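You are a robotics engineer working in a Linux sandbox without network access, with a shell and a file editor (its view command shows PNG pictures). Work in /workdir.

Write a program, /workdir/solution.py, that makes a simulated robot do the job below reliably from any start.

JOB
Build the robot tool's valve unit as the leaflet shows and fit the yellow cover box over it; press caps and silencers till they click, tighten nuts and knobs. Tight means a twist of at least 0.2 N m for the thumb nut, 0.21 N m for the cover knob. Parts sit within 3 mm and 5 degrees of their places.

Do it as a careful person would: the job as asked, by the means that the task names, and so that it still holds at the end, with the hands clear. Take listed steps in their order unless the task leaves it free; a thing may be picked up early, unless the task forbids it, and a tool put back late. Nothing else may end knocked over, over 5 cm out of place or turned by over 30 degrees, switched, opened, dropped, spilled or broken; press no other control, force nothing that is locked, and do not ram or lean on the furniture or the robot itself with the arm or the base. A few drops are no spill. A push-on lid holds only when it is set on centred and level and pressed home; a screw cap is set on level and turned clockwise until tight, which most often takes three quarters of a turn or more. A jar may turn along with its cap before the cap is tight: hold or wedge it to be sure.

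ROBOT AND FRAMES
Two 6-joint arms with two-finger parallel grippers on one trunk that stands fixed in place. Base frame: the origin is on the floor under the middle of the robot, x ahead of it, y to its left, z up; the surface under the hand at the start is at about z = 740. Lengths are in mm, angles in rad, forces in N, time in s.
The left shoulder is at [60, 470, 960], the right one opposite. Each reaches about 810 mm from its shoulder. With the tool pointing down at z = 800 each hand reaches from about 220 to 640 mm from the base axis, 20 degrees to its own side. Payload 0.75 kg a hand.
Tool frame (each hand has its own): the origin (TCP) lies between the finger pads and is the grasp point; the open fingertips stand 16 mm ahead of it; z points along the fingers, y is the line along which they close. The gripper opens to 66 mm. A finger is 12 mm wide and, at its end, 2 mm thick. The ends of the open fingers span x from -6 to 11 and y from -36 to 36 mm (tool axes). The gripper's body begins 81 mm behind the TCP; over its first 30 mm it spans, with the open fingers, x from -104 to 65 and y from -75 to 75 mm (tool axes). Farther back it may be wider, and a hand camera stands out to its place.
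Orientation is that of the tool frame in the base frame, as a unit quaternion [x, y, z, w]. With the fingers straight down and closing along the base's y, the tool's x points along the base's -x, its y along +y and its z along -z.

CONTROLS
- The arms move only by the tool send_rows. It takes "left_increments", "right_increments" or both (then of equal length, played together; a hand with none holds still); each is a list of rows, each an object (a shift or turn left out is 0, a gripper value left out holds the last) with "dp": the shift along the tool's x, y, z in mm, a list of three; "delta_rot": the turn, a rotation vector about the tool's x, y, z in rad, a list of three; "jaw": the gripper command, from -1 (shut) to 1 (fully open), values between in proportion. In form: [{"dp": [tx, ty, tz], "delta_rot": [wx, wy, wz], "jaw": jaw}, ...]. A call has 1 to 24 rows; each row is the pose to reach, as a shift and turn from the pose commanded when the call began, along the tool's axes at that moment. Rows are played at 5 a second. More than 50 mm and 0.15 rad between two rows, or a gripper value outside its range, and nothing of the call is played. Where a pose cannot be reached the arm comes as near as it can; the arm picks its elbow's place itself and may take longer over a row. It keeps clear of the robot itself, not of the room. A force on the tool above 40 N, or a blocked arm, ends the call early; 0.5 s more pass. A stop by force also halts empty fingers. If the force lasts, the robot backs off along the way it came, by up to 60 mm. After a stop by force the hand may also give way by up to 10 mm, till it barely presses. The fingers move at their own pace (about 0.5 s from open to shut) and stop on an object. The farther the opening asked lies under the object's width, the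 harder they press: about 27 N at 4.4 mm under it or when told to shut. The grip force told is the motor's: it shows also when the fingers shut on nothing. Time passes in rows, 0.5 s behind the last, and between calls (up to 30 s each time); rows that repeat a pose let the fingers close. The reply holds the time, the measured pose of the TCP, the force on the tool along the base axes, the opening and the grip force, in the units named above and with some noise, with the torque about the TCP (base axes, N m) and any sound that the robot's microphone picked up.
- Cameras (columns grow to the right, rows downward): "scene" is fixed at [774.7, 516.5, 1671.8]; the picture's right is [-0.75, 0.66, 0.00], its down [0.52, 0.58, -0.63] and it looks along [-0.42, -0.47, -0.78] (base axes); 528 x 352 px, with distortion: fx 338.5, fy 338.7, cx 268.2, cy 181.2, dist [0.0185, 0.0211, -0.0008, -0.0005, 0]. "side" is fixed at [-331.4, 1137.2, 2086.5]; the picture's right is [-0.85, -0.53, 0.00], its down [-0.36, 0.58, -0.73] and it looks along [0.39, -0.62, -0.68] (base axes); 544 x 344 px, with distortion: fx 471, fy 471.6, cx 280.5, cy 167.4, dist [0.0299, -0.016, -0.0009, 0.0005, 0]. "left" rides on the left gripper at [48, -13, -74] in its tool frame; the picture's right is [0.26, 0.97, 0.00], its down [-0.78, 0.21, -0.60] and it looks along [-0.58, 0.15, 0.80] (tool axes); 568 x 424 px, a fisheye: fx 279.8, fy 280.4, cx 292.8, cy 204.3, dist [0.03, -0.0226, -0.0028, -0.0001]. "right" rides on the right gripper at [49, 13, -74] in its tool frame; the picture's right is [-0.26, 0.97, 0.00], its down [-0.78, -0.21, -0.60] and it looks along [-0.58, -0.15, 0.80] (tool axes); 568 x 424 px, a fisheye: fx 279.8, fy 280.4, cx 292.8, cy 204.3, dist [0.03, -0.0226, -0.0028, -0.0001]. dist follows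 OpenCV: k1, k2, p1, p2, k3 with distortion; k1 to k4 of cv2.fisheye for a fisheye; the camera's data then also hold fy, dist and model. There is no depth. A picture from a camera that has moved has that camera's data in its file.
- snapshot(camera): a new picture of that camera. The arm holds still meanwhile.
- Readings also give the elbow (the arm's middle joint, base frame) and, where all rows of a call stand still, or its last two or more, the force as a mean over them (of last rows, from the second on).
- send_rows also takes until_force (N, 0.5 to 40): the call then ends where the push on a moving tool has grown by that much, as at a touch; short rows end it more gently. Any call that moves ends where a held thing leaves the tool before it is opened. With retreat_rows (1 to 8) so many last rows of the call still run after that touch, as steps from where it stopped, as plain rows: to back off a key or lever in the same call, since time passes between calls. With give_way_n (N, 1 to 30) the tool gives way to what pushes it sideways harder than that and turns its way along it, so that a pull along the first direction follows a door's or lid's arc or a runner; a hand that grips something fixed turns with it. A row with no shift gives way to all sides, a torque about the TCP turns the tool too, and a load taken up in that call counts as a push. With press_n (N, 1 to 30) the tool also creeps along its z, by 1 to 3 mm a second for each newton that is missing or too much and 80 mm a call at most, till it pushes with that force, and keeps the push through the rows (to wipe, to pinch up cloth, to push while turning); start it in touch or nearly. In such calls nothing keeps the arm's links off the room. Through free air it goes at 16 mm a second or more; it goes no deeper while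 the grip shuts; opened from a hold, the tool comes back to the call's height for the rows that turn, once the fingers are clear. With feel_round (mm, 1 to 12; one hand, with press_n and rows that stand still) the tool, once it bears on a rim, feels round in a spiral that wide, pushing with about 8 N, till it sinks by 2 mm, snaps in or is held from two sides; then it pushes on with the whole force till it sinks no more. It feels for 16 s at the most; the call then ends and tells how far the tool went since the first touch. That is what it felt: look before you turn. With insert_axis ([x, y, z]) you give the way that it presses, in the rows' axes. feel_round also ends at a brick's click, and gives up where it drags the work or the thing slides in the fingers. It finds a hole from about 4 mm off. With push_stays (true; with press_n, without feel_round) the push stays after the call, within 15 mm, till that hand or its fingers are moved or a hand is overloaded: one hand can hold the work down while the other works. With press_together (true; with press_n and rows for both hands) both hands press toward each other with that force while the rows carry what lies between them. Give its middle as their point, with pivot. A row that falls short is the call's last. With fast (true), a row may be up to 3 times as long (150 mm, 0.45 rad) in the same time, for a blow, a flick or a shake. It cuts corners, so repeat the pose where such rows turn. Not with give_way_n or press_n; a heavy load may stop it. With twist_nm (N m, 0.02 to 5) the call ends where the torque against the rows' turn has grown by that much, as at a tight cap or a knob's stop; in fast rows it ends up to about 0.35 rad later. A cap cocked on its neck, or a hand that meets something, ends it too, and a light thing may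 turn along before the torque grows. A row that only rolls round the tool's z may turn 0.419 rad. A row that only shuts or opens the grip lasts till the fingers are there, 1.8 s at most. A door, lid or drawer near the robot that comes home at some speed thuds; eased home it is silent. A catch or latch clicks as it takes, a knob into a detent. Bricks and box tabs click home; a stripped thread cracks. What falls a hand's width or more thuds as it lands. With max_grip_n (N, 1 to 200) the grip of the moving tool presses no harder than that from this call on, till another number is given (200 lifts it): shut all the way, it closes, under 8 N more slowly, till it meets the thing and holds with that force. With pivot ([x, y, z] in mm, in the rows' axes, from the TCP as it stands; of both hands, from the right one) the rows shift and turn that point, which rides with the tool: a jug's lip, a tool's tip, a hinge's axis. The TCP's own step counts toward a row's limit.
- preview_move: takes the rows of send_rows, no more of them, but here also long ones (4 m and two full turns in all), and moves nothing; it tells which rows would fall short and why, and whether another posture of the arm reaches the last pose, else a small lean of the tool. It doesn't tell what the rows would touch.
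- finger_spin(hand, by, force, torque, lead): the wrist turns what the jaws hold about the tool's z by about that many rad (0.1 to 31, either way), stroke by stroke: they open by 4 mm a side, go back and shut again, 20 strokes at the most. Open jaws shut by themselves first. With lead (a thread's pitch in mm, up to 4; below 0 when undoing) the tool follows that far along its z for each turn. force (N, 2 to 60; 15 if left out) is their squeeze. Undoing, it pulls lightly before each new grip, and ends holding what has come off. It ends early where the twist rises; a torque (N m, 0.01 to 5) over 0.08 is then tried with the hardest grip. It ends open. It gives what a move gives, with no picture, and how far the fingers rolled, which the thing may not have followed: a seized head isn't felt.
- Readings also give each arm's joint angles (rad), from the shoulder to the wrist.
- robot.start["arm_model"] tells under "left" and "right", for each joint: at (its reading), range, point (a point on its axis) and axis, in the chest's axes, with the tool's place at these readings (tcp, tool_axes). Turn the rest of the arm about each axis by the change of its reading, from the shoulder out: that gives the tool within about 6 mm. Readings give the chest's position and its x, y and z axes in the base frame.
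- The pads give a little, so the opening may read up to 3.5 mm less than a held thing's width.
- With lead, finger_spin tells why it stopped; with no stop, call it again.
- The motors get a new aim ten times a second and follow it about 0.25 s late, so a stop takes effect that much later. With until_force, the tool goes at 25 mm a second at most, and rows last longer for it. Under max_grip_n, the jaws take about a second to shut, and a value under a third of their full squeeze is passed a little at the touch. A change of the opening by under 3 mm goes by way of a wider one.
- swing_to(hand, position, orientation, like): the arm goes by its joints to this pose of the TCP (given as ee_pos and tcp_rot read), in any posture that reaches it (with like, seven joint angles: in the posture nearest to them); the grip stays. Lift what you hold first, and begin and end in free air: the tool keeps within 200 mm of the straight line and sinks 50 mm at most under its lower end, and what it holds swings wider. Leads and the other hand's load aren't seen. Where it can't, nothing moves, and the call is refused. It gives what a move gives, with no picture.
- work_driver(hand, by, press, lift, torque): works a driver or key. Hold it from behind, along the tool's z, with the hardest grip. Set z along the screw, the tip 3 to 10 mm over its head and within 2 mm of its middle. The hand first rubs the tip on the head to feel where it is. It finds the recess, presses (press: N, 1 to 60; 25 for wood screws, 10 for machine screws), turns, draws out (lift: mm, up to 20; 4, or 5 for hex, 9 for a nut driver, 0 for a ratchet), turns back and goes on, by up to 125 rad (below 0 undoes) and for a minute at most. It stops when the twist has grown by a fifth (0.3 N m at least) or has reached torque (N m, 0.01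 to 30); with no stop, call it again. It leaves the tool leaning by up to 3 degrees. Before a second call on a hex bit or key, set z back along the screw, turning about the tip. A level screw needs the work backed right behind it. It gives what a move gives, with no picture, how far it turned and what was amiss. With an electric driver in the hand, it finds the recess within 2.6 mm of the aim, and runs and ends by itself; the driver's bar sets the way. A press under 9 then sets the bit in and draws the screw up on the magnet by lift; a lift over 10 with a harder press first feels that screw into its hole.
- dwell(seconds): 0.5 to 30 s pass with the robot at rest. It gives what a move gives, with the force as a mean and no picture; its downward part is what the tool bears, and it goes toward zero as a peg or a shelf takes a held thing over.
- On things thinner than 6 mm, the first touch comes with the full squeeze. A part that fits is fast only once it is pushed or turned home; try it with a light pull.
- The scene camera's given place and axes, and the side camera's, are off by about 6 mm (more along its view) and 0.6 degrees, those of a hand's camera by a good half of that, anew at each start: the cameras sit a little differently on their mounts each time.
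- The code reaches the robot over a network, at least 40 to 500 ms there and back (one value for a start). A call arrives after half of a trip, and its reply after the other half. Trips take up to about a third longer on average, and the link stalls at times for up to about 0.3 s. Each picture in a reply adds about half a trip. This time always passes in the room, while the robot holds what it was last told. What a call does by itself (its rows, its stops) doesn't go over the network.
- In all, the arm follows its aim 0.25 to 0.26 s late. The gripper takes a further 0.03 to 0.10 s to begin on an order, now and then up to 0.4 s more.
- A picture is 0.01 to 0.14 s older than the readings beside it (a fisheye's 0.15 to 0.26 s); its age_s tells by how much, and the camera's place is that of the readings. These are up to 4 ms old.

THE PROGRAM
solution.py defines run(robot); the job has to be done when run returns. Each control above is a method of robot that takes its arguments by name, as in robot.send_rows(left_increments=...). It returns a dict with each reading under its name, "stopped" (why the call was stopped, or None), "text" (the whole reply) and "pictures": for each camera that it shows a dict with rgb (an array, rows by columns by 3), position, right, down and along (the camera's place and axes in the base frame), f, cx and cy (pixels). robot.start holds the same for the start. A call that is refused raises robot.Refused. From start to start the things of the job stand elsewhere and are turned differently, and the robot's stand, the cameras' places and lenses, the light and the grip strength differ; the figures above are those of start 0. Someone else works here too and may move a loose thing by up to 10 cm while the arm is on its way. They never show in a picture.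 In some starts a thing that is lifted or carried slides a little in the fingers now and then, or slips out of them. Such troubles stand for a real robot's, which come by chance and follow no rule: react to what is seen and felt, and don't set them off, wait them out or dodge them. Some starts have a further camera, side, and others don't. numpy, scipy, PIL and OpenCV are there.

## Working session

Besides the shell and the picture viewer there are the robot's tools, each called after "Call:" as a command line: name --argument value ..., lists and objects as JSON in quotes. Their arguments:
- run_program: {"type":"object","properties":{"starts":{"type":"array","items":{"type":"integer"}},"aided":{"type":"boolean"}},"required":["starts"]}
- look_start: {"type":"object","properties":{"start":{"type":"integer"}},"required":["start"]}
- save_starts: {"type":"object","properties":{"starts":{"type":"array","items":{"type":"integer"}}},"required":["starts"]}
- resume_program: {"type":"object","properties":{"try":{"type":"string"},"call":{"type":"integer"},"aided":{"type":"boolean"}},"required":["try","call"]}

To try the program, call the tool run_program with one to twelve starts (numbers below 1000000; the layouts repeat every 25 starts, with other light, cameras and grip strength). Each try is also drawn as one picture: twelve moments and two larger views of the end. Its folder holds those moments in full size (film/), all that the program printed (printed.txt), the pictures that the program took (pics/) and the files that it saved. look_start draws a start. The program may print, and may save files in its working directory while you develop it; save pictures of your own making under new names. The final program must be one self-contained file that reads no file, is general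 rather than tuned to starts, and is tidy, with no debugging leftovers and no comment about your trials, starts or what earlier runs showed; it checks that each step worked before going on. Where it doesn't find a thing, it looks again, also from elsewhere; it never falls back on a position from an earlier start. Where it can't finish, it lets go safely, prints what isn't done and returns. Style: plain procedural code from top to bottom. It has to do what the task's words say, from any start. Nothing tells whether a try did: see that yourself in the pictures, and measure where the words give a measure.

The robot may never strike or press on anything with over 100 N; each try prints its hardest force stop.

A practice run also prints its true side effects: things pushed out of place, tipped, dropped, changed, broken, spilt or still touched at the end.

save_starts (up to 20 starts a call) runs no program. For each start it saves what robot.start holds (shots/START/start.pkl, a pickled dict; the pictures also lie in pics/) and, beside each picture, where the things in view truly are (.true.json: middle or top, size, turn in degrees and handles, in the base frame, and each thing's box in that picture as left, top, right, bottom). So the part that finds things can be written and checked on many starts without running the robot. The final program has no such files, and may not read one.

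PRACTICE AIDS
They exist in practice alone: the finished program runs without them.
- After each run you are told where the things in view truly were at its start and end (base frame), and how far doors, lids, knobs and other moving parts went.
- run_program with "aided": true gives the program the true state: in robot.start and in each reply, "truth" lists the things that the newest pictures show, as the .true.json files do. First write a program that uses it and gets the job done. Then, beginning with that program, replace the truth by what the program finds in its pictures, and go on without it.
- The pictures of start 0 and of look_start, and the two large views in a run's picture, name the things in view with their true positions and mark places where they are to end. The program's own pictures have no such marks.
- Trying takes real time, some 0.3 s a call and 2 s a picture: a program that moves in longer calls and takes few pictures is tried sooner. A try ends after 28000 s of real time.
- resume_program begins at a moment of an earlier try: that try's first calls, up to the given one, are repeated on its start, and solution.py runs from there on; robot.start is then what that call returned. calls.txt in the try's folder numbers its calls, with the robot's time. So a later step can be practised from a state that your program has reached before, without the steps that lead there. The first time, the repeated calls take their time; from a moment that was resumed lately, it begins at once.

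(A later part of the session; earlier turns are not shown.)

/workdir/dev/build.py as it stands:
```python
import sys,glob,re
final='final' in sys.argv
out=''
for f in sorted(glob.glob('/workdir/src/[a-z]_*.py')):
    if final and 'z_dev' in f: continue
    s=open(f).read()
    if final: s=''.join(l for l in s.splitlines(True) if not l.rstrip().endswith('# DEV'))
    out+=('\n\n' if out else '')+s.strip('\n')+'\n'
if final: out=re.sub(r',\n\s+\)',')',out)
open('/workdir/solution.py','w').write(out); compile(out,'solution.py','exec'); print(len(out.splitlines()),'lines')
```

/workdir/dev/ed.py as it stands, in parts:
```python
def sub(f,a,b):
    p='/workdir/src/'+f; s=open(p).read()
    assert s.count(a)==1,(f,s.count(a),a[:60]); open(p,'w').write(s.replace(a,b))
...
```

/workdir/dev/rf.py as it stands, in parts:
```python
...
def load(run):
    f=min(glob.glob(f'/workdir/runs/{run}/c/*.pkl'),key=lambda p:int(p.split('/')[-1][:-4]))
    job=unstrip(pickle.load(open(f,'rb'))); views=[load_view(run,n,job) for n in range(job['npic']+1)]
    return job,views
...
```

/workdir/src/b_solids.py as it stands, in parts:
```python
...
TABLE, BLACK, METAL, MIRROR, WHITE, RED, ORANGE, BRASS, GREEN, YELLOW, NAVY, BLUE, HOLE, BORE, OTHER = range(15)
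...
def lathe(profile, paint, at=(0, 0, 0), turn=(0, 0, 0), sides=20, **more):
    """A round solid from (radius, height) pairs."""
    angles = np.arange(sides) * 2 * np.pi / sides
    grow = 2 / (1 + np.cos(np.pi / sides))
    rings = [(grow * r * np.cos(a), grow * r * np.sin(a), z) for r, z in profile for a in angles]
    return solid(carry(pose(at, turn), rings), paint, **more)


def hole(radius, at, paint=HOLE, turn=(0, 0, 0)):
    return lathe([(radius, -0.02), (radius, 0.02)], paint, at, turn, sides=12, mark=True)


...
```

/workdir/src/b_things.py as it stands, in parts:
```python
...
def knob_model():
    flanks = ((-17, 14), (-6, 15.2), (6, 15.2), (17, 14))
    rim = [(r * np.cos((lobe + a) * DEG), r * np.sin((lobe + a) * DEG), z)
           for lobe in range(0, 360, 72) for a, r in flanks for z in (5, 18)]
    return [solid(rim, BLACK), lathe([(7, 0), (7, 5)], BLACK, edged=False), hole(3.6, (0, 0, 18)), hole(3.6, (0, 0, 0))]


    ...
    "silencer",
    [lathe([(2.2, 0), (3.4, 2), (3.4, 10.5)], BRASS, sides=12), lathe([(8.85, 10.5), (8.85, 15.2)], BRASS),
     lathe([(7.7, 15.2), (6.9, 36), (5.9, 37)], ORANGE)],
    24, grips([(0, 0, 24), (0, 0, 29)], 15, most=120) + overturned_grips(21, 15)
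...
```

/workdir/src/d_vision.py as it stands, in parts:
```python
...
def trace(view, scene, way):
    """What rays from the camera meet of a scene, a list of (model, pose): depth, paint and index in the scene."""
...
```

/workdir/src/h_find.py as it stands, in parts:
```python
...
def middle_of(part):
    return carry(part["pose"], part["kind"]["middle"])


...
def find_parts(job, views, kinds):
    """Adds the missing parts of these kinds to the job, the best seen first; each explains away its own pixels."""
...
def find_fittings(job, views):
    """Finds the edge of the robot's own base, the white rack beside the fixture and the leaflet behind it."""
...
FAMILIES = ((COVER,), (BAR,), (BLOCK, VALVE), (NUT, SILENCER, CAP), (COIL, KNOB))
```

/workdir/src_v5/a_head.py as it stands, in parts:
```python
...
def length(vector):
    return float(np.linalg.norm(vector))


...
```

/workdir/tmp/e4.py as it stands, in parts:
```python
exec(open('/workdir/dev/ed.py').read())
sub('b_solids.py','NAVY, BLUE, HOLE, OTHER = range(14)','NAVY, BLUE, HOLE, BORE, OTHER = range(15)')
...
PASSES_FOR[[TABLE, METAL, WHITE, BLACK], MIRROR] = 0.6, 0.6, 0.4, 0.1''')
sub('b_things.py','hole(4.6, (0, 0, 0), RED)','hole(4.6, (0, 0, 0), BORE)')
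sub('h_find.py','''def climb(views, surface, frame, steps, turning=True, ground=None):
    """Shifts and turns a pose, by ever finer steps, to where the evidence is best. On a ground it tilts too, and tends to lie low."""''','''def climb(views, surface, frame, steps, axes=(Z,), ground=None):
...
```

```bash
cd /workdir; cat src/i_handle.py
```

```text
# ------------------------------------------------------------------ seeing from close by

def fit_part(job, view, part, prior, reach, frame):
    around = [own_fingers(job, view)] + scene_of(job, part)
    found = fit_roughly(view, part["kind"]["model"], frame, around, part["kind"]["middle"], prior, reach)
    say("   fit", part["kind"]["name"], "%.2f" % found["share"], found["count"], gaps(inverse(prior["frame"]) @ found["pose"] @ inverse(frame) @ prior["frame"]) / UNITS, np.sqrt(np.diag(found["doubt"])) / UNITS)  # DEV
    trace_fit(view, part["kind"]["model"], found["pose"], around)  # DEV
    return found


def sight_part(job, view, part):
    """Measures a loose part anew; returns whether it is there."""
    kind = part["kind"]
    found = fit_part(job, view, part, resting_leeway(part, 6, 1.2, 6 * DEG), 24, part["pose"])
    expect(job, view, scene_of(job, part))
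    backing = support([view], kind["model"], found["pose"])
    say("   support %.2f" % (backing["total"] / (backing["area"] + 1)), backing["area"])  # DEV
    if found["share"] < 0.35 or backing["total"] < 0.3 * backing["area"]:
        return False
    part["pose"] = found["pose"]
    return True


def sight_held(job, view, arm):
    """Measures how a part sits in the hand, in a picture of either hand's camera."""
    part, own = arm["held"], view["hand"] == arm["hand"]
    tool = own_fingers(job, view)[1] if own else tool_of(arm)
    prior = leeway(tool @ pose(PAD), (1.0, 0.7, 1.2) if own else 3, np.array([1.2, 3, 1.2]) * DEG)
    found = fit_part(job, view, part, prior, 12, tool @ part["as_taken"])
    if found["share"] < 0.6 or found["strayed"] > 4:
        prior = leeway(tool @ pose(PAD), (5, 1.0, 5) if own else 6, np.array([2, 12, 2]) * DEG)
        slid = fit_part(job, view, part, prior, 36, tool @ part["as_taken"])
        if slid["share"] > found["share"] + 0.05:
            found, part["as_taken"] = slid, inverse(tool) @ slid["pose"]
    if found["share"] > 0.4:
        part["in_hand"] = inverse(tool) @ found["pose"]
    part["pose"] = tool @ part["in_hand"]


def fixture_shift(job, view):
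    """By what this very picture shows the fixture to be off."""
    around = [own_fingers(job, view)] + scene_of(job)[1:]
    prior = leeway(pose(view["pose"][:3, 3]), 2.5, 0.3 * DEG)
    found = fit_roughly(view, FIXTURE, job["fixture"], around, (0, 0, DECK), prior, 12)
    say("   fixture", "%.2f" % found["share"], found["count"], gaps(inverse(prior["frame"]) @ found["pose"] @ inverse(job["fixture"]) @ prior["frame"]) / UNITS, np.sqrt(np.diag(found["doubt"])) / UNITS)  # DEV
    trace_fit(view, FIXTURE, found["pose"], around)  # DEV
    return found["pose"] @ inverse(job["fixture"]) if found["share"] > 0.45 and found["count"] > 60 else np.eye(4)


def sits_right(job, view, part):
    """Whether a part that was let go is in its place; where it is not, notes its pose."""
    shift = fixture_shift(job, view)
    seat = shift @ part["pose"]
    prior = leeway(pose(carry(seat, part["kind"]["middle"])), 4, 5 * DEG)
    found = fit_part(job, view, part, prior, 24, seat)
    off = gaps(inverse(prior["frame"]) @ found["pose"] @ inverse(seat) @ prior["frame"])
    sure = np.maximum(abs(off) - np.sqrt(np.diag(found["doubt"])), 0)
    if found["share"] > 0.45 and length(sure[:3]) < 2.5 and length(sure[3:5] if part["kind"]["round"] else sure[3:]) < 4 * DEG:
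        return True
    part["pose"] = inverse(shift) @ found["pose"]
    return False


def search(job, arm, part):
    say("   LOST", part["kind"]["name"])  # DEV
    job["parts"] = [each for each in job["parts"] if each is not part]
    views = []
    for yaw in (0, -0.6, 0.6):
        goal = aimed_at(arm, part["pose"][:3, 3], 330, bearing(arm, part["pose"][:3, 3]) + yaw, 0)
        if travel(job, arm, within_reach(arm, goal), OPEN):
            views.append(look(job, arm))
    for view in views:
        expect(job, view, scene_of(job))
    find_parts(job, views, (part["kind"],))


# ------------------------------------------------------------------ taking a part

def come_down(job, arm, goal, height, tolerance, opening=None):
    """Down to a height above a pose, again and again till it is right above it."""
    end = shifted(goal, Z * height)
    for _ in range(5):
        top = shifted(end, Z * max((tool_of(arm) - end)[2, 3], 4))
        play(job, arm, straight(tool_of(arm), top, 10) + [top] * 2 + straight(top, end, 10), opening)
        if length((tool_of(arm) - end)[:2, 3]) < tolerance and abs((tool_of(arm) - end)[2, 3]) < 2:
            break


def lower(job, arm, goal, pace, push):
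    """Straight down from right above the goal, to end there with a push; returns the reply."""
    path = straight(shifted(goal, Z * (tool_of(arm) - goal)[2, 3]), goal, pace)
    return play(job, arm, path + [goal] * 2, push=[0] * len(path) + [push] * 2)


def rise(job, arm, height):
    goal = within_reach(arm, shifted(tool_of(arm), Z * height), 0.01)
    play(job, arm, straight(tool_of(arm), goal, 12))


def let_go(job, arm, opening, height):
    arm["held"] = None
    set_fingers(job, arm, opening)
    rise(job, arm, height)


def viewpoint(arm, kind, frame, tool):
    """The pose above a grip from which the camera sees the whole part."""
    behind = carry(inverse(tool) @ frame, kind["corners"])[:, 0].max()
    hover = shifted(tool, Z * rise_for(kind, frame, tool))
    return within_reach(arm, shifted(hover, (unit(tool[:3, 0] * (1, 1, 0)) + Z) * max(behind - 45, 0)), 0.02)


def pick(job, move):
    """Takes a part; returns whether the hand holds it."""
    arm, part = move["arm"], move["part"]
    kind, planned = part["kind"], part["pose"]
    if not travel(job, arm, viewpoint(arm, kind, planned, planned @ move["grip"]), OPEN):
        return False
    if not sight_part(job, look(job, arm), part):
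        search(job, arm, part)
        return False
    change = gaps(inverse(planned) @ part["pose"])
    if length(change[:3]) > 9 or length(change[3:]) > 12 * DEG:
        return False
    tool = part["pose"] @ move["grip"]
    come_down(job, arm, tool, rise_for(kind, part["pose"], tool) - 14, 1.6, move["opening"])
    play(job, arm, straight(shifted(tool, Z * (tool_of(arm) - tool)[2, 3]), tool, 7))
    if length((tool_of(arm) - tool)[:3, 3]) > 1.8:
        play(job, arm, [tool], push=0)
    off = gaps(pose(-PAD) @ inverse(tool_of(arm)) @ tool @ pose(PAD))
    set_fingers(job, arm, 0)
    if not -4.5 < arm["width"] - move["width"] < 3:
        let_go(job, arm, move["opening"], 45)
        return False
    in_hand = pose(PAD + off[:3] * (1, 0, 1), Y * off[4]) @ pose(-PAD) @ inverse(move["grip"])
    arm["held"] = part
    part.update(in_hand=in_hand, as_taken=in_hand, width=arm["width"])
    rise(job, arm, 30)
    return True


# ------------------------------------------------------------------ fitting a part

PROBES = ((0, 0), (0, 0), (1.2, 1.2), (-1.2, -1.2), (1.2, -1.2), (-1.2, 1.2))


def height_over(arm, seat):
    return (tool_of(arm) @ arm["held"]["in_hand"] - seat)[2, 3]


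def aim_at_seat(job, move, eye):
    """Looks at the held part and the fixture; returns the seat as that picture shows it."""
    view = look(job, eye)
    sight_held(job, view, move["arm"])
    return fixture_shift(job, view) @ move["seat"]


def rub_in(job, arm, seat, goal, radii):
    """Rubs the held part round on what it has stuck on, in a widening spiral, for it to drop in; returns the reply."""
    centre = shifted(goal, Z * ((tool_of(arm) - goal)[2, 3] - 2))
    path = [shifted(turned(centre, Z * 0.4 * DEG * radius * np.sin(1.5 * k), seat[:3, 3]), radius * np.array([np.cos(0.6 * k), np.sin(0.6 * k), 0]))
            for k, radius in enumerate(np.linspace(*radii, 21))]
    return play(job, arm, path + [centre] * 2, push=3)


def push_in(job, arm, seat, goal):
    """Lowers the held part from right above its seat all the way; returns whether it got there, or clicked if it should."""
    kind = arm["held"]["kind"]
    stage = (kind["entry"] - 6) * (kind["entry"] > 12)
    heard = lower(job, arm, shifted(goal, Z * stage), 3, 4)["text"]
    say("   left", (tool_of(arm) - goal)[:3, 3])  # DEV
    for radii in ((1, 3), (3, 5)):
        if "snap" not in heard and kind["entry"] + 4 > height_over(arm, seat) > kind["entry"] - 3:
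            heard += rub_in(job, arm, seat, goal, radii)["text"]
            say("   left", (tool_of(arm) - goal)[:3, 3])  # DEV
    if 2 < height_over(arm, seat) < kind["entry"] - 2.5 and "snap" not in heard:
        heard += lower(job, arm, goal, 5, 4)["text"]
        say("   left", (tool_of(arm) - goal)[:3, 3])  # DEV
    if kind["fixing"] == "set":
        return height_over(arm, seat) < 3
    for force in (12, 22):
        if "snap" not in heard and height_over(arm, seat) < kind["entry"] - 2.5:
            heard += play(job, arm, [goal] * 3, push=force)["text"]
            say("   left", (tool_of(arm) - goal)[:3, 3])  # DEV
    play(job, arm, [tool_of(arm)], push=0)
    return "snap" in heard


def seat_part(job, move):
    """Brings the held part into its seat, aiming anew where it sticks; returns whether it went in."""
    arm, part = move["arm"], move["part"]
    kind = part["kind"]
    for probe in PROBES:
        above = shifted(move["seat"] @ inverse(part["in_hand"]), Z * (kind["entry"] + 11))
        if play(job, arm, straight(tool_of(arm), above, 8))["short"]:
            return False
        seat = aim_at_seat(job, move, arm)
        goal = shifted(seat @ inverse(part["in_hand"]), (*probe, 0))
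        if slack(arm, np.array([goal, shifted(goal, Z * kind["entry"])])).min() < 0:
            return False
        come_down(job, arm, goal, kind["entry"] + 2.5, 1.0)
        if start_thread(job, move, seat, goal) if kind["fixing"] == "screw" else push_in(job, arm, seat, goal):
            return True
    return False


# ------------------------------------------------------------------ screwing

TWIST = 0.27  # N m
LAST_STROKES = 1.2  # rad; longer ones would roll the fingers off a tight nut


def is_fast(job, arm):
    """Whether what the fingers hold withstands a light pull: the force grows, and the hand hardly rises."""
    start = tool_of(arm)
    reply = play(job, arm, [shifted(start, Z * 3)] * 3, push=-9)
    pull = -reply[arm["hand"] + "_contact_force"][2]
    say("   pulled up by %.1f" % (tool_of(arm) - start)[2, 3], "with %.0f" % pull)  # DEV
    return bool(reply["stopped"]) or pull - (tool_of(arm) - start)[2, 3] > 6


def stroke(job, arm, start, axis, angle):
    """Turns the hand clockwise about a screw's axis; returns how far it got and whether the screw withstood it.

    It does where the twist stops the hand, or where the fingers, at their hardest grip, roll along it.
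    """
    angles = np.linspace(0, angle, int(angle / 0.12) + 2)
    path = [turned(start, -Z * each, axis) for each in angles]
    off, width = tool_of(arm) - start, arm["width"]
    twisted = "torque grew" in play(job, arm, path[1:], push=3, twist_nm=TWIST)["text"]
    reached = np.argmin([length(turn_of(inverse(step) @ tool_of(arm))) for step in path])
    rolled = length((tool_of(arm) - path[reached] - off)[:2, 3])
    say("   rolled %.1f" % rolled, "narrower %.1f" % (width - arm["width"]), twisted)  # DEV
    return angles[reached], twisted or rolled > 3.3 * max(angle, 1) or arm["width"] < width - 2.5


def turn_back(job, arm, start, axis, angle):
    angles = np.linspace(angle, 0, int(angle / 0.36) + 2)
    play(job, arm, [shifted(turned(start, -Z * each, axis), Z * 4) for each in angles], fast=True)


def start_thread(job, move, seat, goal):
    """Sets the held part on its post and gives it a first turn; returns whether it has taken the thread."""
    arm, part, axis = move["arm"], move["part"], seat[:3, 3]
    lower(job, arm, shifted(goal, Z * (part["kind"]["entry"] - 3)), 3, 4)
    say("   left", (tool_of(arm) - goal)[:3, 3])  # DEV
    height = height_over(arm, seat)
    start = shifted(seat @ inverse(part["in_hand"]), Z * height)
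    angle, _ = stroke(job, arm, start, axis, move["stroke"])
    if not is_fast(job, arm):
        turn_back(job, arm, shifted(start, Z * 4), axis, angle)
        return False
    part.update(move=dict(move, seat=seat), top=min(height, part["kind"]["entry"]), angle=angle,
                sunk=part["kind"]["thread"][1] * angle / (2 * np.pi), tight=False)
    arm["held"] = None
    play(job, arm, [tool_of(arm)], push=0)
    return True


def screw_down(job, part, limit):
    """Screws a started part on by strokes, till it has sunk as far as the limit or has twice withstood the hand."""
    move, (depth, pitch) = part["move"], part["kind"]["thread"]
    arm, axis, stops, missed = move["arm"], move["seat"][:3, 3], 0, 0
    while stops < 2 and missed < 3 and part["sunk"] < limit - 0.05:
        start = shifted(move["seat"] @ move["grip"], Z * (part["top"] - min(part["sunk"], depth) - 1.5 * missed))
        set_fingers(job, arm, move["release"])
        turn_back(job, arm, start, axis, part["angle"])
        come_down(job, arm, start, 0, 1.5)
        set_fingers(job, arm, 0)
        if abs(arm["width"] - part["width"]) > 3.5:
            part["angle"], missed = 0, missed + 1
            continue
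        loose = (min(limit, depth - 0.45) - part["sunk"]) / pitch * 2 * np.pi
        part["angle"], withstood = stroke(job, arm, start, axis, min(move["stroke"], max(loose, LAST_STROKES)))
        early = part["sunk"] < depth - 0.7
        part["sunk"] += max(pitch * part["angle"] / (2 * np.pi), 0.5 if withstood and early else 0.04)
        stops += withstood and not early
        say("   stroke %.2f" % part["angle"], withstood, "sunk %.1f" % part["sunk"], "height %.1f" % (tool_of(arm) - move["seat"] @ move["grip"])[2, 3])  # DEV
    part["tight"] = stops == 2 or stops == 1 and part["sunk"] > depth + 1


def tighten(job, part):
    """Goes back to a part that sits on its thread and tightens it; returns whether it is tight."""
    move = part["move"]
    if travel(job, move["arm"], shifted(move["seat"] @ move["grip"], Z * 35), move["release"]):
        come_down(job, move["arm"], move["seat"] @ move["grip"], 18, 2)
        part["angle"] = 0
        screw_down(job, part, max(part["sunk"], part["kind"]["thread"][0]) + 1.5)
        let_go(job, move["arm"], move["release"], 35)
    return part["tight"]


# ------------------------------------------------------------------ the cover

def watch(job, arm):
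    """Brings the free hand's camera to where it sees the fixture under the cover; returns whether it got there."""
    eye, middle = job[other_hand(arm["hand"])], carry(job["fixture"], (12, 0, 70))
    goals = np.array([aimed_at(eye, middle, distance, bearing(eye, middle) + yaw * DEG, tilt * DEG, 0.35)
                      for yaw in (0, 15, -15, 30, -30, 50, -50) for tilt in (45, 35, 55) for distance in (340, 380, 300, 430)])
    goals = goals[slack(eye, goals) > 0.08]
    goals = goals[hand_room(eye, heights_for(job, eye), goals, OPEN) == MARGINS[-1]]
    return any(travel(job, eye, goal, OPEN) for goal in goals[:4])


def seat_cover(job, move):
    """Lowers the cover over the unit as the other hand's camera shows them; returns whether it got there."""
    arm, part = move["arm"], move["part"]
    sight_held(job, look(job, arm), arm)
    eye = job[other_hand(arm["hand"])] if watch(job, arm) else arm
    for probe in PROBES:
        for _ in range(5):
            seat = aim_at_seat(job, move, eye)
            miss = (carry(part["pose"], COVER["corners"]) - carry(seat, COVER["corners"]))[:, :2]
            say("   miss %.1f" % abs(miss).max(), "height %.1f" % height_over(arm, seat))  # DEV
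            goal = shifted(seat @ inverse(part["in_hand"]), (*probe, 0))
            settled = height_over(arm, seat) < 30 and abs(miss).max() < 2.5
            come_down(job, arm, goal, 21, 0.7)
            if settled:
                break
        lower(job, arm, goal, 3, 5)
        seat = aim_at_seat(job, move, eye)
        say("   height %.1f" % height_over(arm, seat))  # DEV
        if height_over(arm, seat) < 3:
            return True
        rise(job, arm, 26 - height_over(arm, seat))
    return False


def put(job, move):
    """Sets the held part down where the move ends; returns whether the hand is rid of it."""
    arm, part = move["arm"], move["part"]
    kind, goal = part["kind"], move["seat"] @ inverse(part["in_hand"])
    if not travel(job, arm, shifted(goal, Z * (kind["approach"] if move["final"] else 26))):
        return False
    if move["final"]:
        part["placed"] = seat_cover(job, move) if kind is COVER else seat_part(job, move)
        if not part["placed"]:
            rise(job, arm, kind["approach"] - height_over(arm, move["seat"]))
            return False
        if kind["fixing"] == "screw":
            alone = kind is NUT and sum(each["kind"] is NUT and each["placed"] for each in job["parts"]) == 1
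            screw_down(job, part, kind["thread"][0] + (-0.8 if alone else 1.8))  # one tight nut alone would lever the bar up
    else:
        sight_held(job, look(job, arm), arm)
        goal = move["seat"] @ inverse(part["in_hand"])
        come_down(job, arm, goal, 5, 3)
        lower(job, arm, goal, 3, 4)
    part["pose"] = move["seat"]
    let_go(job, arm, move["release"], rise_for(kind, part["pose"], goal))
    if move["final"] and kind["fixing"] == "set":
        eye = job[other_hand(arm["hand"])]
        part["placed"] = sits_right(job, look(job, arm if eye["parked"] else eye), part)
    return True


def make_move(job, move, seat):
    """Takes a part and sets it down; where it does not go in, it is set aside, and where it slips, it is looked for."""
    arm, part = move["arm"], move["part"]
    trace_move(move)  # DEV
    try:
        if pick(job, move) and not put(job, move):
            aside = plan_move(job, part, seat, aside=True)
            trace_move(aside)  # DEV
            if not (np.isfinite(aside["cost"]) and put(job, aside)):
                put(job, dict(move, seat=move["origin"], final=False))
    except Slipped:
        say("   SLIPPED")  # DEV
        part["pose"], arm["held"] = tool_of(arm) @ part["in_hand"], None
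        part["pose"][2, 3] = TABLE_Z
        search(job, arm, part)


def install(job, kind, seat):
    """Brings a part of a kind to a seat, by way of the table where it needs a new grip; returns whether it is fitted."""
    for _ in range(8):
        move = best_move(job, kind, seat)
        if move is None:
            return False
        make_move(job, move, seat)
        if move["part"]["placed"]:
            return True
    return False
```

```bash
cd /workdir; cat src/j_run.py src/z_dev.py; cat tmp/nut.txt; cat dev/ed.py; cat dev/dry.py; cat dev/drop_test.py
```

```text
# ------------------------------------------------------------------ the job

def explore(robot):
    """Calibrates the arms and finds everything on the table."""
    job = dict(robot=robot, parts=[], **{hand: new_arm(robot.start, hand) for hand in HANDS})
    job["fixture_guess"] = guess_fixture(robot.start["pictures"].values())
    job["fixture"] = pose((*job["fixture_guess"][:2], TABLE_Z))
    job["others"] = [(ROBOT_BASE, np.eye(4)), (UNEXPLORED, job["fixture"])]
    views = []
    for hand in HANDS:
        views += calibration_tour(job, job[hand]) + survey_tour(job, job[hand])
    find_fittings(job, placed_anew(job, views))
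    for kinds in FAMILIES:
        find_parts(job, views, kinds)
    trace_parts(job)  # DEV
    return job


def assemble(job):
    for kind in STEPS:
        for move, seat in clearing_moves(job, kind):
            if np.isfinite(move["cost"]):
                make_move(job, move, seat)
        for seat in kind["seats"][sum(part["kind"] is kind and part["placed"] for part in job["parts"]):]:
            checkpoint(job)  # DEV
            if not install(job, kind, seat):
                print("Not done: the", kind["name"], "and all that follows it.")
                return
        for part in job["parts"]:
            if part["kind"] is kind and kind["fixing"] == "screw" and not (part["tight"] or tighten(job, part)):
                print("Not done: a", kind["name"], "is not tight.")


def run(robot):
    job = explore(robot)
    assemble(job)
    for hand in HANDS:
        travel(job, job[hand], PARKED[hand], OPEN)
import os,pickle,time,sys
_log=None; UNITS=np.array([1,1,1,DEG,DEG,DEG]); _t0=time.time()
def say(*a):
    global _log
    if _log is None: _log=open('trace.txt','w'); np.set_printoptions(precision=2,suppress=True,linewidth=200)
    print(*a,file=_log,flush=True)
def extra(r):
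    keys=('time_s','left_','right_','chest','left joints','right joints','stops so far')
    return ' | '.join(l for l in r['text'].split('\n') if l.strip() and not l.startswith(keys) and l!=r['stopped'])
def trace_call(job,arm,reply,options,rows):
    job['calls']=job.get('calls',0)+1; h=arm['hand']; T=tool_of(arm); goal=arm.get('goal',T)
    names=[sys._getframe(k).f_code.co_name for k in (4,3,2)]
    say('  #%d t=%.0f %s'%(job['calls'],reply['time_s'],h[0]),'%2d'%rows,'/'.join(n for n in names if n not in('play','go'))[-24:],T[:3,3].round(1),'off',(T[:3,3]-goal[:3,3]).round(1),'%.1f deg'%(length(turn_of(inverse(goal)@T))/DEG),'F',np.round(reply[h+'_contact_force']),'Tz',reply[h+'_wrist_torque'][2],'w',reply[h+'_width'],'g',reply[h+'_finger_force'],options or '',reply['stopped'] or '',extra(reply))
    job.setdefault('log',[]).append((job['calls'],h,arm['joints'],arm['command'],joints_for(arm,goal),arm.get('side'),reply[h+'_contact_force'],reply[h+'_wrist_torque']))
def trace_picture(job,arm,picture,view):
    job['calls']=job.get('calls',0)+1; n=job['npic']=job.get('npic',-1)+1; view['n']=n
    os.makedirs('v',exist_ok=True)
    pickle.dump(dict(picture=picture,joints=view['joints'],hand=arm['hand'],width=arm['width'],pose=view['pose'],job=strip(job,('sights','log'))),open('v/%03d.pkl'%n,'wb'))
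    say('  #%d picture %d %s'%(job['calls'],n,arm['hand']))
MODELS=dict(ROBOT_BASE=ROBOT_BASE,RACK=RACK,LEAFLET=LEAFLET,BAR_REST=BAR_REST,UNEXPLORED=UNEXPLORED)
def strip(x,drop=()):
    if isinstance(x,dict): return {k:(v['name'] if k=='kind' else [([n for n in MODELS if MODELS[n] is m][0],f) for m,f in v] if k=='others' else strip(v,drop)) for k,v in x.items() if k not in('robot','model','edges','view','views','tries','move')+drop}
    if isinstance(x,list): return [strip(v,drop) for v in x]
    return x
def unstrip(j,robot=None):
    j['robot']=robot; j['others']=[(MODELS[n],f) for n,f in j['others']]
    for p in j['parts']: p['kind']=[k for k in STEPS if k['name']==p['kind']][0]
    for h in HANDS:
        if j[h]['held']: j[h]['held']=[p for p in j['parts'] if np.allclose(p['pose'],j[h]['held']['pose'])][0]
    return j
def checkpoint(job):
    os.makedirs('c',exist_ok=True); pickle.dump(strip(job),open('c/%d.pkl'%job['calls'],'wb'))
    say('CHECKPOINT',job['calls'],'cpu %.0f real %.0f'%(time.process_time(),time.time()-_t0))
def trace_move(m):
    p=m['part']; g=m['grip']
    say('== plan',p['kind']['name'],m['arm']['hand'],'cost %.1f'%m['cost'],'final' if m['final'] else 'REGRIP','w',m['width'],'tilt %.0f>%.0f'%tuple(angle_between((F@g)[:3,2],-Z)/DEG for F in(p['pose'],m['seat'])),p['pose'][:3,3].round(),m['seat'][:3,3].round(),m['opening'],m['release'],'stroke %.0f'%(m['stroke']/DEG))
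def trace_parts(job):
    say('fixture',job['fixture'][:2,3],turn_of(job['fixture'])[2]/DEG)
    U=np.r_[[DEG]*6,1,1,1,[DEG]*3,1,1,1,DEG,DEG]
    for h in HANDS: say(h,job[h]['errors']/U)
    for p in job['parts']: say('part %-15s'%p['kind']['name'],carry(p['pose'],p['kind']['middle']).round(1),'yaw %.0f'%(np.arctan2(p['pose'][1,0],p['pose'][0,0])/DEG),'LYING' if p['pose'][2,2]<.9 else '','mean %.2f area %.0f'%(p['total']/p['area'],p['area']),p['rivals'])
    say('parts',len(job['parts']))
def trace_fit(view,model,frame,around):
    if 'n' not in view: return
    if 'im' not in view: view['im']=view['rgb'].copy()
    e=outline(view,model,frame,around,3.0)
    for u in np.round(project(view,carry(frame,e['points']))).astype(int): view['im'][u[1],u[0]]=(255,0,255)
    cv2.imwrite('v/%03d.png'%view['n'],view['im'][:,:,::-1])
TRUE_NAMES={'air valve':VALVE,'exhaust silencer':SILENCER,'blanking block':BLOCK,'clamp bar':BAR,'thumb nut':NUT,'solenoid coil':COIL,'coil cap':CAP,'yellow cover':COVER,'cover knob':KNOB}
def truth_parts(th):
    out=[]
    for t in th:
        k=TRUE_NAMES[t['name']]; F=pose((*t['centre'][:2],740),Z*(t['yaw']+90)*DEG)
        out.append(dict(kind=k,pose=F@(k['rests'][0] if t['tilt']<30 else k['rests'][-1]),placed=False,truth=t))
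    return out
def resume(robot,run,call):
    job=unstrip(pickle.load(open('/workdir/runs/%s/c/%d.pkl'%(run,call),'rb')),robot); job['log']=[]
    for h in HANDS:
        if int(run[:3])<18: job[h]['unsure']=20
    return job
knob 52 pictures
[14.  15.2 17.   6.   5.  18.   3.6] [0.6  0.66 0.53 0.27]
[14.2 15.4 17.   6.   7.  18.4  4.2] [0.76 0.84 0.66 0.23]
[14.2 15.6 17.   6.   7.  18.4  4.2] [0.76 0.87 0.65 0.26]
coil 72 pictures
[12.8   7.4  16.    4.65 24.  ] [0.95 0.98 0.93 0.6 ]
[12.8  7.4 16.   4.8 24. ] [0.96 0.98 0.94 0.66]
def sub(f,a,b):
    p='/workdir/src/'+f; s=open(p).read()
    assert s.count(a)==1,(f,s.count(a),a[:60]); open(p,'w').write(s.replace(a,b))
def func(f,name,new):
    import re
    p='/workdir/src/'+f; s=open(p).read()
    m=re.search(r'^def %s\(.*?(?=^\n\n\S|\Z)'%name,s,re.S|re.M); assert m,name
    open(p,'w').write(s[:m.start()]+new.strip('\n')+'\n'+s[m.end():])
import sys,os,pickle,time,numpy as np
sys.path.insert(0,'/workdir'); os.chdir('/workdir/tmp')
import solution as S
from solution import *
ONLY=os.environ.get('ONLY'); out=[]
def play(job,arm,path,opening=None,push=None,**o):
    s=S.slack(arm,np.array(path)).min()
    if s<-0.02: out.append('OOR%.2f:%s'%(s,sys._getframe(1).f_code.co_name))
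    j=S.joints_for(arm,np.array(path))
    if arm['held'] and arm['held']['kind'] is COVER:
        t=max(angle_between((p@arm['held']['in_hand'])[:3,2],Z) for p in path)/DEG
        if t>8: out.append('swing%.0f'%t)
        job['elbow']=min(job.get('elbow',9),j[:,2].min())
    arm['joints']=arm['command']=np.clip(j[-1],JOINT_LOW,JOINT_HIGH)
    if opening is not None: arm['opening']=arm['width']=opening
    return dict(short=False,stopped=None,text='snap')
def set_fingers(job,arm,o): arm['opening']=o; arm['width']=o or job['mv']['width']
def sight_held(job,view,arm): arm['held']['pose']=tool_of(arm)@arm['held']['in_hand']
def trace_move(m):
    m['arm']['_']=0; JOB['mv']=m; p=m['part']; g=m['grip']
    out.append('| %s%s %s%.0f>%.0f%s(%.1f)'%(p['kind']['name'][-4:],'L' if p['pose'][2,2]<.9 else '',m['arm']['hand'][0],angle_between((p['pose']@g)[:3,2],-Z)/DEG,angle_between((m['seat']@g)[:3,2],-Z)/DEG,('s%.0f'%(m['stroke']/DEG) if m['stroke'] else '') if m['final'] else '@%d,%d'%tuple(m['seat'][:2,3]),m['cost']))
def say(*a):
    if 'no route' in str(a[0]): out.append('NOROUTE:'+sys._getframe(2).f_code.co_name)
def screw_down(job,part,limit): part['tight']=True
for k,v in dict(play=play,set_fingers=set_fingers,sight_held=sight_held,trace_move=trace_move,say=say,screw_down=screw_down,look=lambda *a:None,sight_part=lambda *a:True,fixture_shift=lambda *a:np.eye(4),sits_right=lambda *a:True,start_thread=lambda *a:True,push_in=lambda *a:True,checkpoint=lambda j:0).items(): setattr(S,k,v)
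def load(s):
    global JOB
    JOB=job=unstrip(pickle.load(open(f'found_{s}.pkl','rb')))
    for h in HANDS: job[h].update(parked=True,joints=joints_for(job[h],PARKED[h]),held=None,width=66,opening=66)
    return job
if __name__=='__main__':
  for s in map(int,sys.argv[1:]):
    job=load(s); t0=time.time(); out.clear()
    for k in STEPS:
        if ONLY and not any(o in k['name'] for o in ONLY.split(',')):
            for p,seat in zip([p for p in job['parts'] if p['kind'] is k],k['seats']):
                if STEPS.index(k)<max(i for i,q in enumerate(STEPS) if any(o in q['name'] for o in ONLY.split(','))): p.update(pose=job['fixture']@seat,placed=True)
            continue
        if not ONLY or k is COVER:
            for m,seat in S.clearing_moves(job,k):
                if np.isfinite(m['cost']): S.make_move(job,m,seat)
                else: out.append('NOASIDE')
        for seat in k['seats']:
            if not S.install(job,k,seat): out.append('FAILED '+k['name'])
    txt=' '.join(out).split('| ')
    if not ONLY: txt=[t for t in txt if any(c in t for c in('@','NO','OOR','FAIL','swing')) or t and float(t.split('(')[1].split(')')[0])>5]
    print(s,job['fixture'][:2,3].round(),'| '.join(txt),'elbow %.2f'%job.get('elbow',0),'%.0fs'%(time.time()-t0),flush=True)

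# ---- drop test (aided): drops every part on its way and records how it lands
import random
_send=send
def run(robot):
    job=explore(robot); rnd=random.Random(int(job['fixture'][0,3]*100)); os.makedirs('d',exist_ok=True)
    snap=robot.snapshot; last={}
    class R:
        def __getattr__(s,k): return getattr(robot,k)
        def snapshot(s,**k):
            r=snap(**k); last['truth']=r.get('truth'); return r
        def send_rows(s,**k):
            if last.get('drop') is not None:
                rows=[v for n,v in k.items() if n.endswith('increments')][0]
                i=min(int(last['drop']*len(rows)),len(rows)-3)
                for row in rows[i:]: row['jaw']=1.0
                del rows[i+3:]; last['drop']=None; last['done']=True
            return robot.send_rows(**k)
    job['robot']=R()
    order=[p for p in job['parts'] if p['kind'] is not COVER]; rnd.shuffle(order)
    for n,part in enumerate(order):
        kind=part['kind']; seat=rnd.choice(kind['seats'])
        move=plan_move(job,part,seat)
        if not np.isfinite(move['cost']): continue
        trace_move(move); arm=move['arm']
        try:
            if not pick(job,move): continue
            goal=shifted(move['seat']@inverse(part['in_hand']),Z*(kind['approach'] if move['final'] else 26))
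            path=route(arm,heights_for(job,arm),goal)
            if path is None: path=[tool_of(arm)]*4
            last['drop']=rnd.uniform(0,0.75); play(job,arm,(path+path[-1:]*3)[:24])
        except Slipped: pass
        arm['command']=arm['joints']+joint_give(arm,arm['joints'],0); arm['unsure']=5.0
        at=(tool_of(arm)@part['in_hand'])[:3,3]; arm['held']=None; arm['opening']=OPEN
        job['parts']=[p for p in job['parts'] if p is not part]
        job['robot'].snapshot(camera='scene'); pics=[]; seen=list(last['truth'] or [])
        target=np.r_[at[:2],TABLE_Z]; t=None
        for yaw,dist,tilt in ((0,330,0),(-0.6,330,0),(0.6,330,0),(0,150,5),(0.9,150,15)):
            if dist<200 and t is None: break
            if travel(job,arm,within_reach(arm,aimed_at(arm,target,dist,bearing(arm,target)+yaw,tilt*DEG)),OPEN):
                pics.append(look(job,arm)['n']); seen=list(last['truth'] or [])+seen
            new=[x for x in seen if TRUE_NAMES.get(x['name']) is kind and all(length(carry(p['pose'],kind['middle'])-x['centre'])>9 for p in job['parts'] if p['kind'] is kind) and all(length(np.subtract(c,x['centre']))>9 for c in last.get('old',[]))]
            if new and yaw>0: t=new[0]; target=np.array(t['centre'])
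        say('DROP',kind['name'],'at',at.round(),'->',t and (t['centre'],t['tilt'],t['yaw'],t['foot_top_z']),'rel',t and (np.array(t['centre'])-job['fixture'][:3,3]).round(),pics)
        pickle.dump(dict(kind=kind['name'],at=at,truth=t,pics=pics,job=strip(job,('sights','log')),hand=arm['hand']),open('d/%02d.pkl'%n,'wb'))
        if t:
            last.setdefault('old',[]).append(t['centre']); r=max(t['size'])/2
            MODELS['X%d'%n]=[box((-r,r),(-r,r),(-30,t['foot_top_z'][1]-t['centre'][2]),OTHER)] if kind is not BAR else [box((-20,20),(-20,20),(-30,10),OTHER)]
            job['others'].append((MODELS['X%d'%n],pose(t['centre'])))
```

```bash
cd /workdir; cp -r src src_v6; cat > /tmp/e.py <<'E'
exec(open('/workdir/dev/ed.py').read())
sub('b_things.py','flanks = ((-17, 14), (-6, 15.2), (6, 15.2), (17, 14))','flanks = ((-17, 14.2), (-6, 15.5), (6, 15.5), (17, 14.2))')
sub('b_things.py','for a, r in flanks for z in (5, 18)]','for a, r in flanks for z in (7, 18.4)]')
sub('b_things.py','lathe([(7, 0), (7, 5)], BLACK, edged=False), hole(3.6, (0, 0, 18)), hole(3.6, (0, 0, 0))]','lathe([(7, 0), (7, 7)], BLACK, edged=False), hole(4.2, (0, 0, 18.4)), hole(4.2, (0, 0, 0))]')
sub('b_things.py','lathe([(8.85, 10.5), (8.85, 15.2)], BRASS),\n     lathe([(7.7, 15.2),','lathe([(8.85, 10.5), (8.85, 14.8)], BRASS),\n     lathe([(7.7, 14.8),')
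E
python /tmp/e.py; python dev/build.py; cat dev/t82.py; cat dev/dr.py; cat dev/rf.py; ls runs | tail -40
```

```text
2013 lines
exec(open('/workdir/dev/dr.py').read())
sel=sys.argv[1:]
for d in cases():
    t=d['truth']
    if sel and not any(s==d['id'] or s in d['kind'] for s in sel): continue
    job,views,kind=open_case(d); t0=time.time()
    for v in views: expect(job,v,scene_of(job))
    ground=ground_of(job); R=fallen_finds(views[:3],ground,kind)
    s='%-5s %-8s'%(d['id'],d['kind'][-8:])+' '.join('%s%.1f/%d'%('*' if t and length(middle_of(r)-t['centre'])<20 else middle_of(r).round() if not t else '',r['total']/r['area'],r['area']) for r in R[:3])
    if t and len(views)>3:
        r=[r for r in R if length(middle_of(r)-t['centre'])<20]
        if r:
            f=fallen_pose(job,views[3:],ground,r[0],pose())
            tilt=np.degrees(np.arccos(np.clip(f['pose'][2,2],-1,1))); e=middle_of(f)-t['centre']
            dt=abs(tilt-t['tilt']); dt=min(dt,abs(180-tilt-t['tilt'])) if kind in(BAR,COIL) else dt
            s+=' -> err %s tilt %.0f/%d mean %.1f sh %.2f %s'%(e.round(1),tilt,t['tilt'],f['total']/f['area'],f['share'],'BAD' if dt>8 or length(e)>4 else '')
            if sel:
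                for g in S.fallen_pose.finds: s+='\n      %s tilt %.0f total %.0f sh %.2f n %d'%((middle_of(g)-t['centre']).round(1),np.degrees(np.arccos(np.clip(g['pose'][2,2],-1,1))),g['total'],g['share'],g['uneven'])
        else: s+=' MISSED %s'%t['centre']
    print(s,'%.1fs'%(time.time()-t0),flush=True)
exec(open('/workdir/dev/rf.py').read())
from cam import tile
def cases():
    for f in sorted(glob.glob('/workdir/runs/020_*/d/*.pkl')):
        d=pickle.load(open(f,'rb')); d['run']=f.split('/')[3]; d['id']=d['run'][9:]+':'+f[-6:-4]; yield d
def open_case(d):
    j=pickle.loads(pickle.dumps(d['job'])); old=[(n,f) for n,f in j['others'] if n[0]=='X']; j['others']=[o for o in j['others'] if o[0][0]!='X']
    job=unstrip(j)
    # earlier dropped things are masked out
    for e in cases():
        if e['run']==d['run'] and e['id']<d['id'] and e['truth']:
            t=e['truth']; k=[k for k in STEPS if k['name']==e['kind']][0]
            if t['tilt']<10 or t['tilt']>170 and k is BAR: 
                F=pose((*t['centre'][:2],t['foot_top_z'][0]),Z*(t['yaw']+90)*DEG); job['others'].append((k['model'],F))
            else:
                r=max(t['size'])/2; job['others'].append(([box((-r,r),(-r,r),(-30,t['foot_top_z'][1]-t['centre'][2]),OTHER)],pose(t['centre'])))
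    return job,[load_view(d['run'],n,job) for n in d['pics']],[k for k in STEPS if k['name']==d['kind']][0]
# re-run the finding on a run's survey pictures
import sys,os,pickle,glob,time; sys.path.insert(0,'/workdir'); sys.path.insert(0,'/workdir/dev'); os.chdir('/workdir/tmp')
import solution as S
from solution import *
np.set_printoptions(precision=2,suppress=True,linewidth=200)
def load_view(run,n,job):
    d=pickle.load(open(f'/workdir/runs/{run}/v/{n:03d}.pkl','rb')); arm=job[d['hand']]
    v=make_view(d['picture'],tool_of(arm,d['joints'])@mount_of(arm),table_span(job),d['job'][d['hand']]['table'])
    v.update(joints=d['joints'],hand=d['hand'],width=d['width'],other_joints=d['job'][other_hand(d['hand'])]['joints'],k=n); return v
def load(run):
    f=min(glob.glob(f'/workdir/runs/{run}/c/*.pkl'),key=lambda p:int(p.split('/')[-1][:-4]))
    job=unstrip(pickle.load(open(f,'rb'))); views=[load_view(run,n,job) for n in range(job['npic']+1)]
    return job,views
def crops(views,p,R=30,K=3,most=12):
    from cam import tile
    ims=[]
    for v in views:
        u=project(v,np.array(p,float))
        if in_picture(v,u,0):
            im=cv2.getRectSubPix(v['rgb'],(2*R,2*R),tuple(u.tolist())); im=cv2.resize((255*(im/255.)**.75).astype(np.uint8),None,fx=K,fy=K,interpolation=cv2.INTER_CUBIC)
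            cv2.putText(im,str(v['k']),(4,16),0,.55,(255,255,0),2); ims.append(im)
    return ims[:most]
015_start0
016_start100
016_start101
016_start102
016_start103
016_start106
016_start107
017_start102
017_start107
018_start105
018_start109
018_start110
018_start111
018_start112
018_start116
018_start117
018_start119
018_start120
018_start121
018_start122
018_start124
020_start15
020_start16
020_start2
020_start7
021_start300
021_start301
021_start302
021_start303
021_start304
021_start306
021_start308
021_start313
021_start314
021_start316
021_start318
021_start323
022_start304
023_start300
024_start316
```

```bash
cd /workdir; cat > dev/t84.py <<'E'
exec(open('/workdir/dev/rf.py').read())
# re-run the survey finding on runs; compares with what the run found
for run in sys.argv[1:]:
    job,views=load(run); old=job['parts']; job['parts']=[]; t0=time.time()
    views=views[:int([l for l in open(f'/workdir/runs/{run}/trace.txt').read().split('\nbase ')[0].splitlines() if 'picture' in l][-1].split()[2])+1]
    S.say=lambda *a:0
    find_fittings(job,views)
    for kinds in FAMILIES: find_parts(job,views,kinds)
    s='%s %d parts %.0fs: '%(run,len(job['parts']),time.time()-t0)
    for p in job['parts']:
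        d=min([length(middle_of(p)-middle_of(q)) for q in old if q['kind'] is p['kind']] or [999]); sh=float(p['rivals'].split()[1])
        if d>3 or sh<0.7 or p['total']/p['area']<1: s+='| %s%s d%.0f sh%.2f m%.1f %s'%(p['kind']['name'][-5:],'L' if p['pose'][2,2]<.9 else '',d,sh,p['total']/p['area'],middle_of(p).round() if d>3 else '')
    print(s,flush=True)
E
(python dev/t84.py $(cd runs; ls -d 021_*) > tmp/o1.txt 2>&1 &) ; python dev/t84.py $(cd runs; ls -d 018_*) > tmp/o2.txt 2>&1; cat tmp/o1.txt tmp/o2.txt
```

```text
Traceback (most recent call last):
  File "/workdir/dev/t84.py", line 8, in <module>
    for kinds in FAMILIES: find_parts(job,views,kinds)
                           ~~~~~~~~~~^^^^^^^^^^^^^^^^^
  File "/workdir/solution.py", line 1455, in find_parts
    finds = [settled(views, kind, frame) for kind in kinds if missing(job, kind) for rest in kind["rests"]
             ~~~~~~~^^^^^^^^^^^^^^^^^^^^
  File "/workdir/solution.py", line 1401, in settled
    tries = [climb(views, kind["skin"], frame, (3, 1.5, 0.7), [Z] * turning)]
                                                              ~~~~^~~~~~~~~
TypeError: can't multiply sequence by non-int of type 'numpy.bool'
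Traceback (most recent call last):
  File "/workdir/dev/t84.py", line 8, in <module>
    for kinds in FAMILIES: find_parts(job,views,kinds)
                           ~~~~~~~~~~^^^^^^^^^^^^^^^^^
  File "/workdir/solution.py", line 1455, in find_parts
    finds = [settled(views, kind, frame) for kind in kinds if missing(job, kind) for rest in kind["rests"]
             ~~~~~~~^^^^^^^^^^^^^^^^^^^^
  File "/workdir/solution.py", line 1401, in settled
    tries = [climb(views, kind["skin"], frame, (3, 1.5, 0.7), [Z] * turning)]
                                                              ~~~~^~~~~~~~~
TypeError: can't multiply sequence by non-int of type 'numpy.bool'
```

```bash
cd /workdir; cat > /tmp/e.py <<'E'
exec(open('/workdir/dev/ed.py').read())
sub('h_find.py','(3, 1.5, 0.7), [Z] * turning)]','(3, 1.5, 0.7), (Z,) if turning else ())]')
E
python /tmp/e.py; python dev/build.py
(python dev/t84.py $(cd runs; ls -d 021_*) > tmp/o1.txt 2>&1 &) ; python dev/t84.py $(cd runs; ls -d 018_*) > tmp/o2.txt 2>&1; sleep 10; cat tmp/o1.txt tmp/o2.txt
```

```text
2013 lines
021_start300 18 parts 14s: 
021_start301 18 parts 14s: 
021_start302 18 parts 17s: | cap d0 sh0.69 m3.0 | coil d88 sh0.92 m0.9 [675. 414. 752.]
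021_start303 18 parts 17s: | coil d0 sh0.97 m1.0 
021_start304 18 parts 14s: 
018_start105 18 parts 15s: 
018_start109 18 parts 15s: 
018_start110 18 parts 15s: | b nut d0 sh0.69 m2.6 | cap d0 sh0.67 m3.1 
018_start111 18 parts 14s: 
018_start112 18 parts 17s: 
Traceback (most recent call last):
  File "/workdir/dev/t84.py", line 4, in <module>
    job,views=load(run); old=job['parts']; job['parts']=[]; t0=time.time()
              ~~~~^^^^^
  File "<string>", line 11, in load
ValueError: min() iterable argument is empty
```

```bash
cd /workdir; python dev/t84.py 018_start117 018_start119 018_start120 018_start121 018_start122 018_start124 > tmp/o2.txt 2>&1; sleep 15; cat tmp/o1.txt tmp/o2.txt; grep -i "coil" runs/021_start302/*.txt | head -20
```

```text
021_start300 18 parts 14s: 
021_start301 18 parts 14s: 
021_start302 18 parts 17s: | cap d0 sh0.69 m3.0 | coil d88 sh0.92 m0.9 [675. 414. 752.]
021_start303 18 parts 17s: | coil d0 sh0.97 m1.0 
021_start304 18 parts 14s: 
021_start306 18 parts 18s: 
021_start308 18 parts 18s: 
021_start313 18 parts 13s: 
021_start314 18 parts 15s: 
021_start316 18 parts 18s: 
021_start318 18 parts 13s: | cap d0 sh0.67 m2.1 
021_start323 18 parts 14s: 
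018_start117 18 parts 17s: 
018_start119 18 parts 14s: 
018_start120 18 parts 13s: 
018_start121 18 parts 15s: 
018_start122 18 parts 13s: 
018_start124 18 parts 14s: 
runs/021_start302/printed.txt:Not done: the coil and all that follows it.
runs/021_start302/trace.txt:part knob            [230.1 -54.9 749. ] yaw 10  mean 2.81 area 3087 [('coil', 6983), ('coil', 6215)]
runs/021_start302/trace.txt:part knob            [ 364.3 -127.1  749. ] yaw 15  mean 2.24 area 2853 [('coil', 5091), ('coil', 4553)]
runs/021_start302/trace.txt:part coil            [354.2 313.  752. ] yaw 0  mean 1.75 area 2484 [('coil', 2760)]
runs/021_start302/trace.txt:part coil            [681.9 325.7 752. ] yaw 0  mean 1.43 area 1395 [('coil', 1171)]
runs/021_start302/trace.txt:part coil            [ 237.6 -281.5  753.3] yaw -105 LYING mean 0.84 area 2034 [('coil', 1657)]
runs/021_start302/trace.txt:== plan coil left cost 0.7 final w 26 tilt 0>0 [354. 313. 740.] [396.  99. 816.] 42.0 36.0 stroke 0
runs/021_start302/trace.txt:   fit coil 0.95 49 [-0.28  0.25  0.44  0.01  0.03  0.  ] [0.34 0.18 0.82 0.39 0.39 0.06]
runs/021_start302/trace.txt:   fit coil 0.93 42 [ 0.05 -0.14 -0.55 -0.04 -0.1  -0.01] [0.33 0.19 0.61 0.94 0.98 1.2 ]
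runs/021_start302/trace.txt:   fit coil 0.82 39 [0.32 0.69 1.04 0.23 0.22 0.02] [0.36 0.35 1.11 1.96 1.46 4.98]
runs/021_start302/trace.txt:== plan coil left cost 2.2 final w 26 tilt 24>24 [682. 326. 740.] [396.  67. 816.] 42.0 36.0 stroke 0
runs/021_start302/trace.txt:   fit coil 1.00 51 [-1.28 -0.34  0.08 -0.   -0.03  0.  ] [0.44 0.16 0.61 0.38 0.38 0.06]
runs/021_start302/trace.txt:   fit coil 0.91 48 [-0.96 -0.12 -0.86  0.1  -0.35 -0.04] [0.26 0.15 0.48 0.83 0.86 1.13]
runs/021_start302/trace.txt:   fit coil 0.87 39 [-0.26  0.29  0.77 -0.44  0.03 -0.05] [0.29 0.65 0.75 1.81 1.5  4.97]
```

```bash
cd /workdir; python - <<'E'
import json,glob
for f in glob.glob('shots/2/pics/*.true.json'):
    d=json.load(open(f)); d=d if isinstance(d,list) else d.get('things',d)
    for t in d:
        if 'coil' in t['name'] and 'cap' not in t['name']: print(f[-22:],t['name'],t['centre'])
E
```

```text
ics/000_side.true.json solenoid coil [674.0, 412.0, 752.0]
ics/000_side.true.json solenoid coil [353.0, 312.0, 752.0]
ics/000_side.true.json solenoid coil [680.0, 324.0, 752.0]
cs/000_scene.true.json solenoid coil [674.0, 412.0, 752.0]
cs/000_scene.true.json solenoid coil [353.0, 312.0, 752.0]
cs/000_scene.true.json solenoid coil [680.0, 324.0, 752.0]
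cs/000_right.true.json solenoid coil [674.0, 412.0, 752.0]
cs/000_right.true.json solenoid coil [353.0, 312.0, 752.0]
cs/000_right.true.json solenoid coil [680.0, 324.0, 752.0]
ics/000_left.true.json solenoid coil [674.0, 412.0, 752.0]
ics/000_left.true.json solenoid coil [353.0, 312.0, 752.0]
ics/000_left.true.json solenoid coil [680.0, 324.0, 752.0]
```

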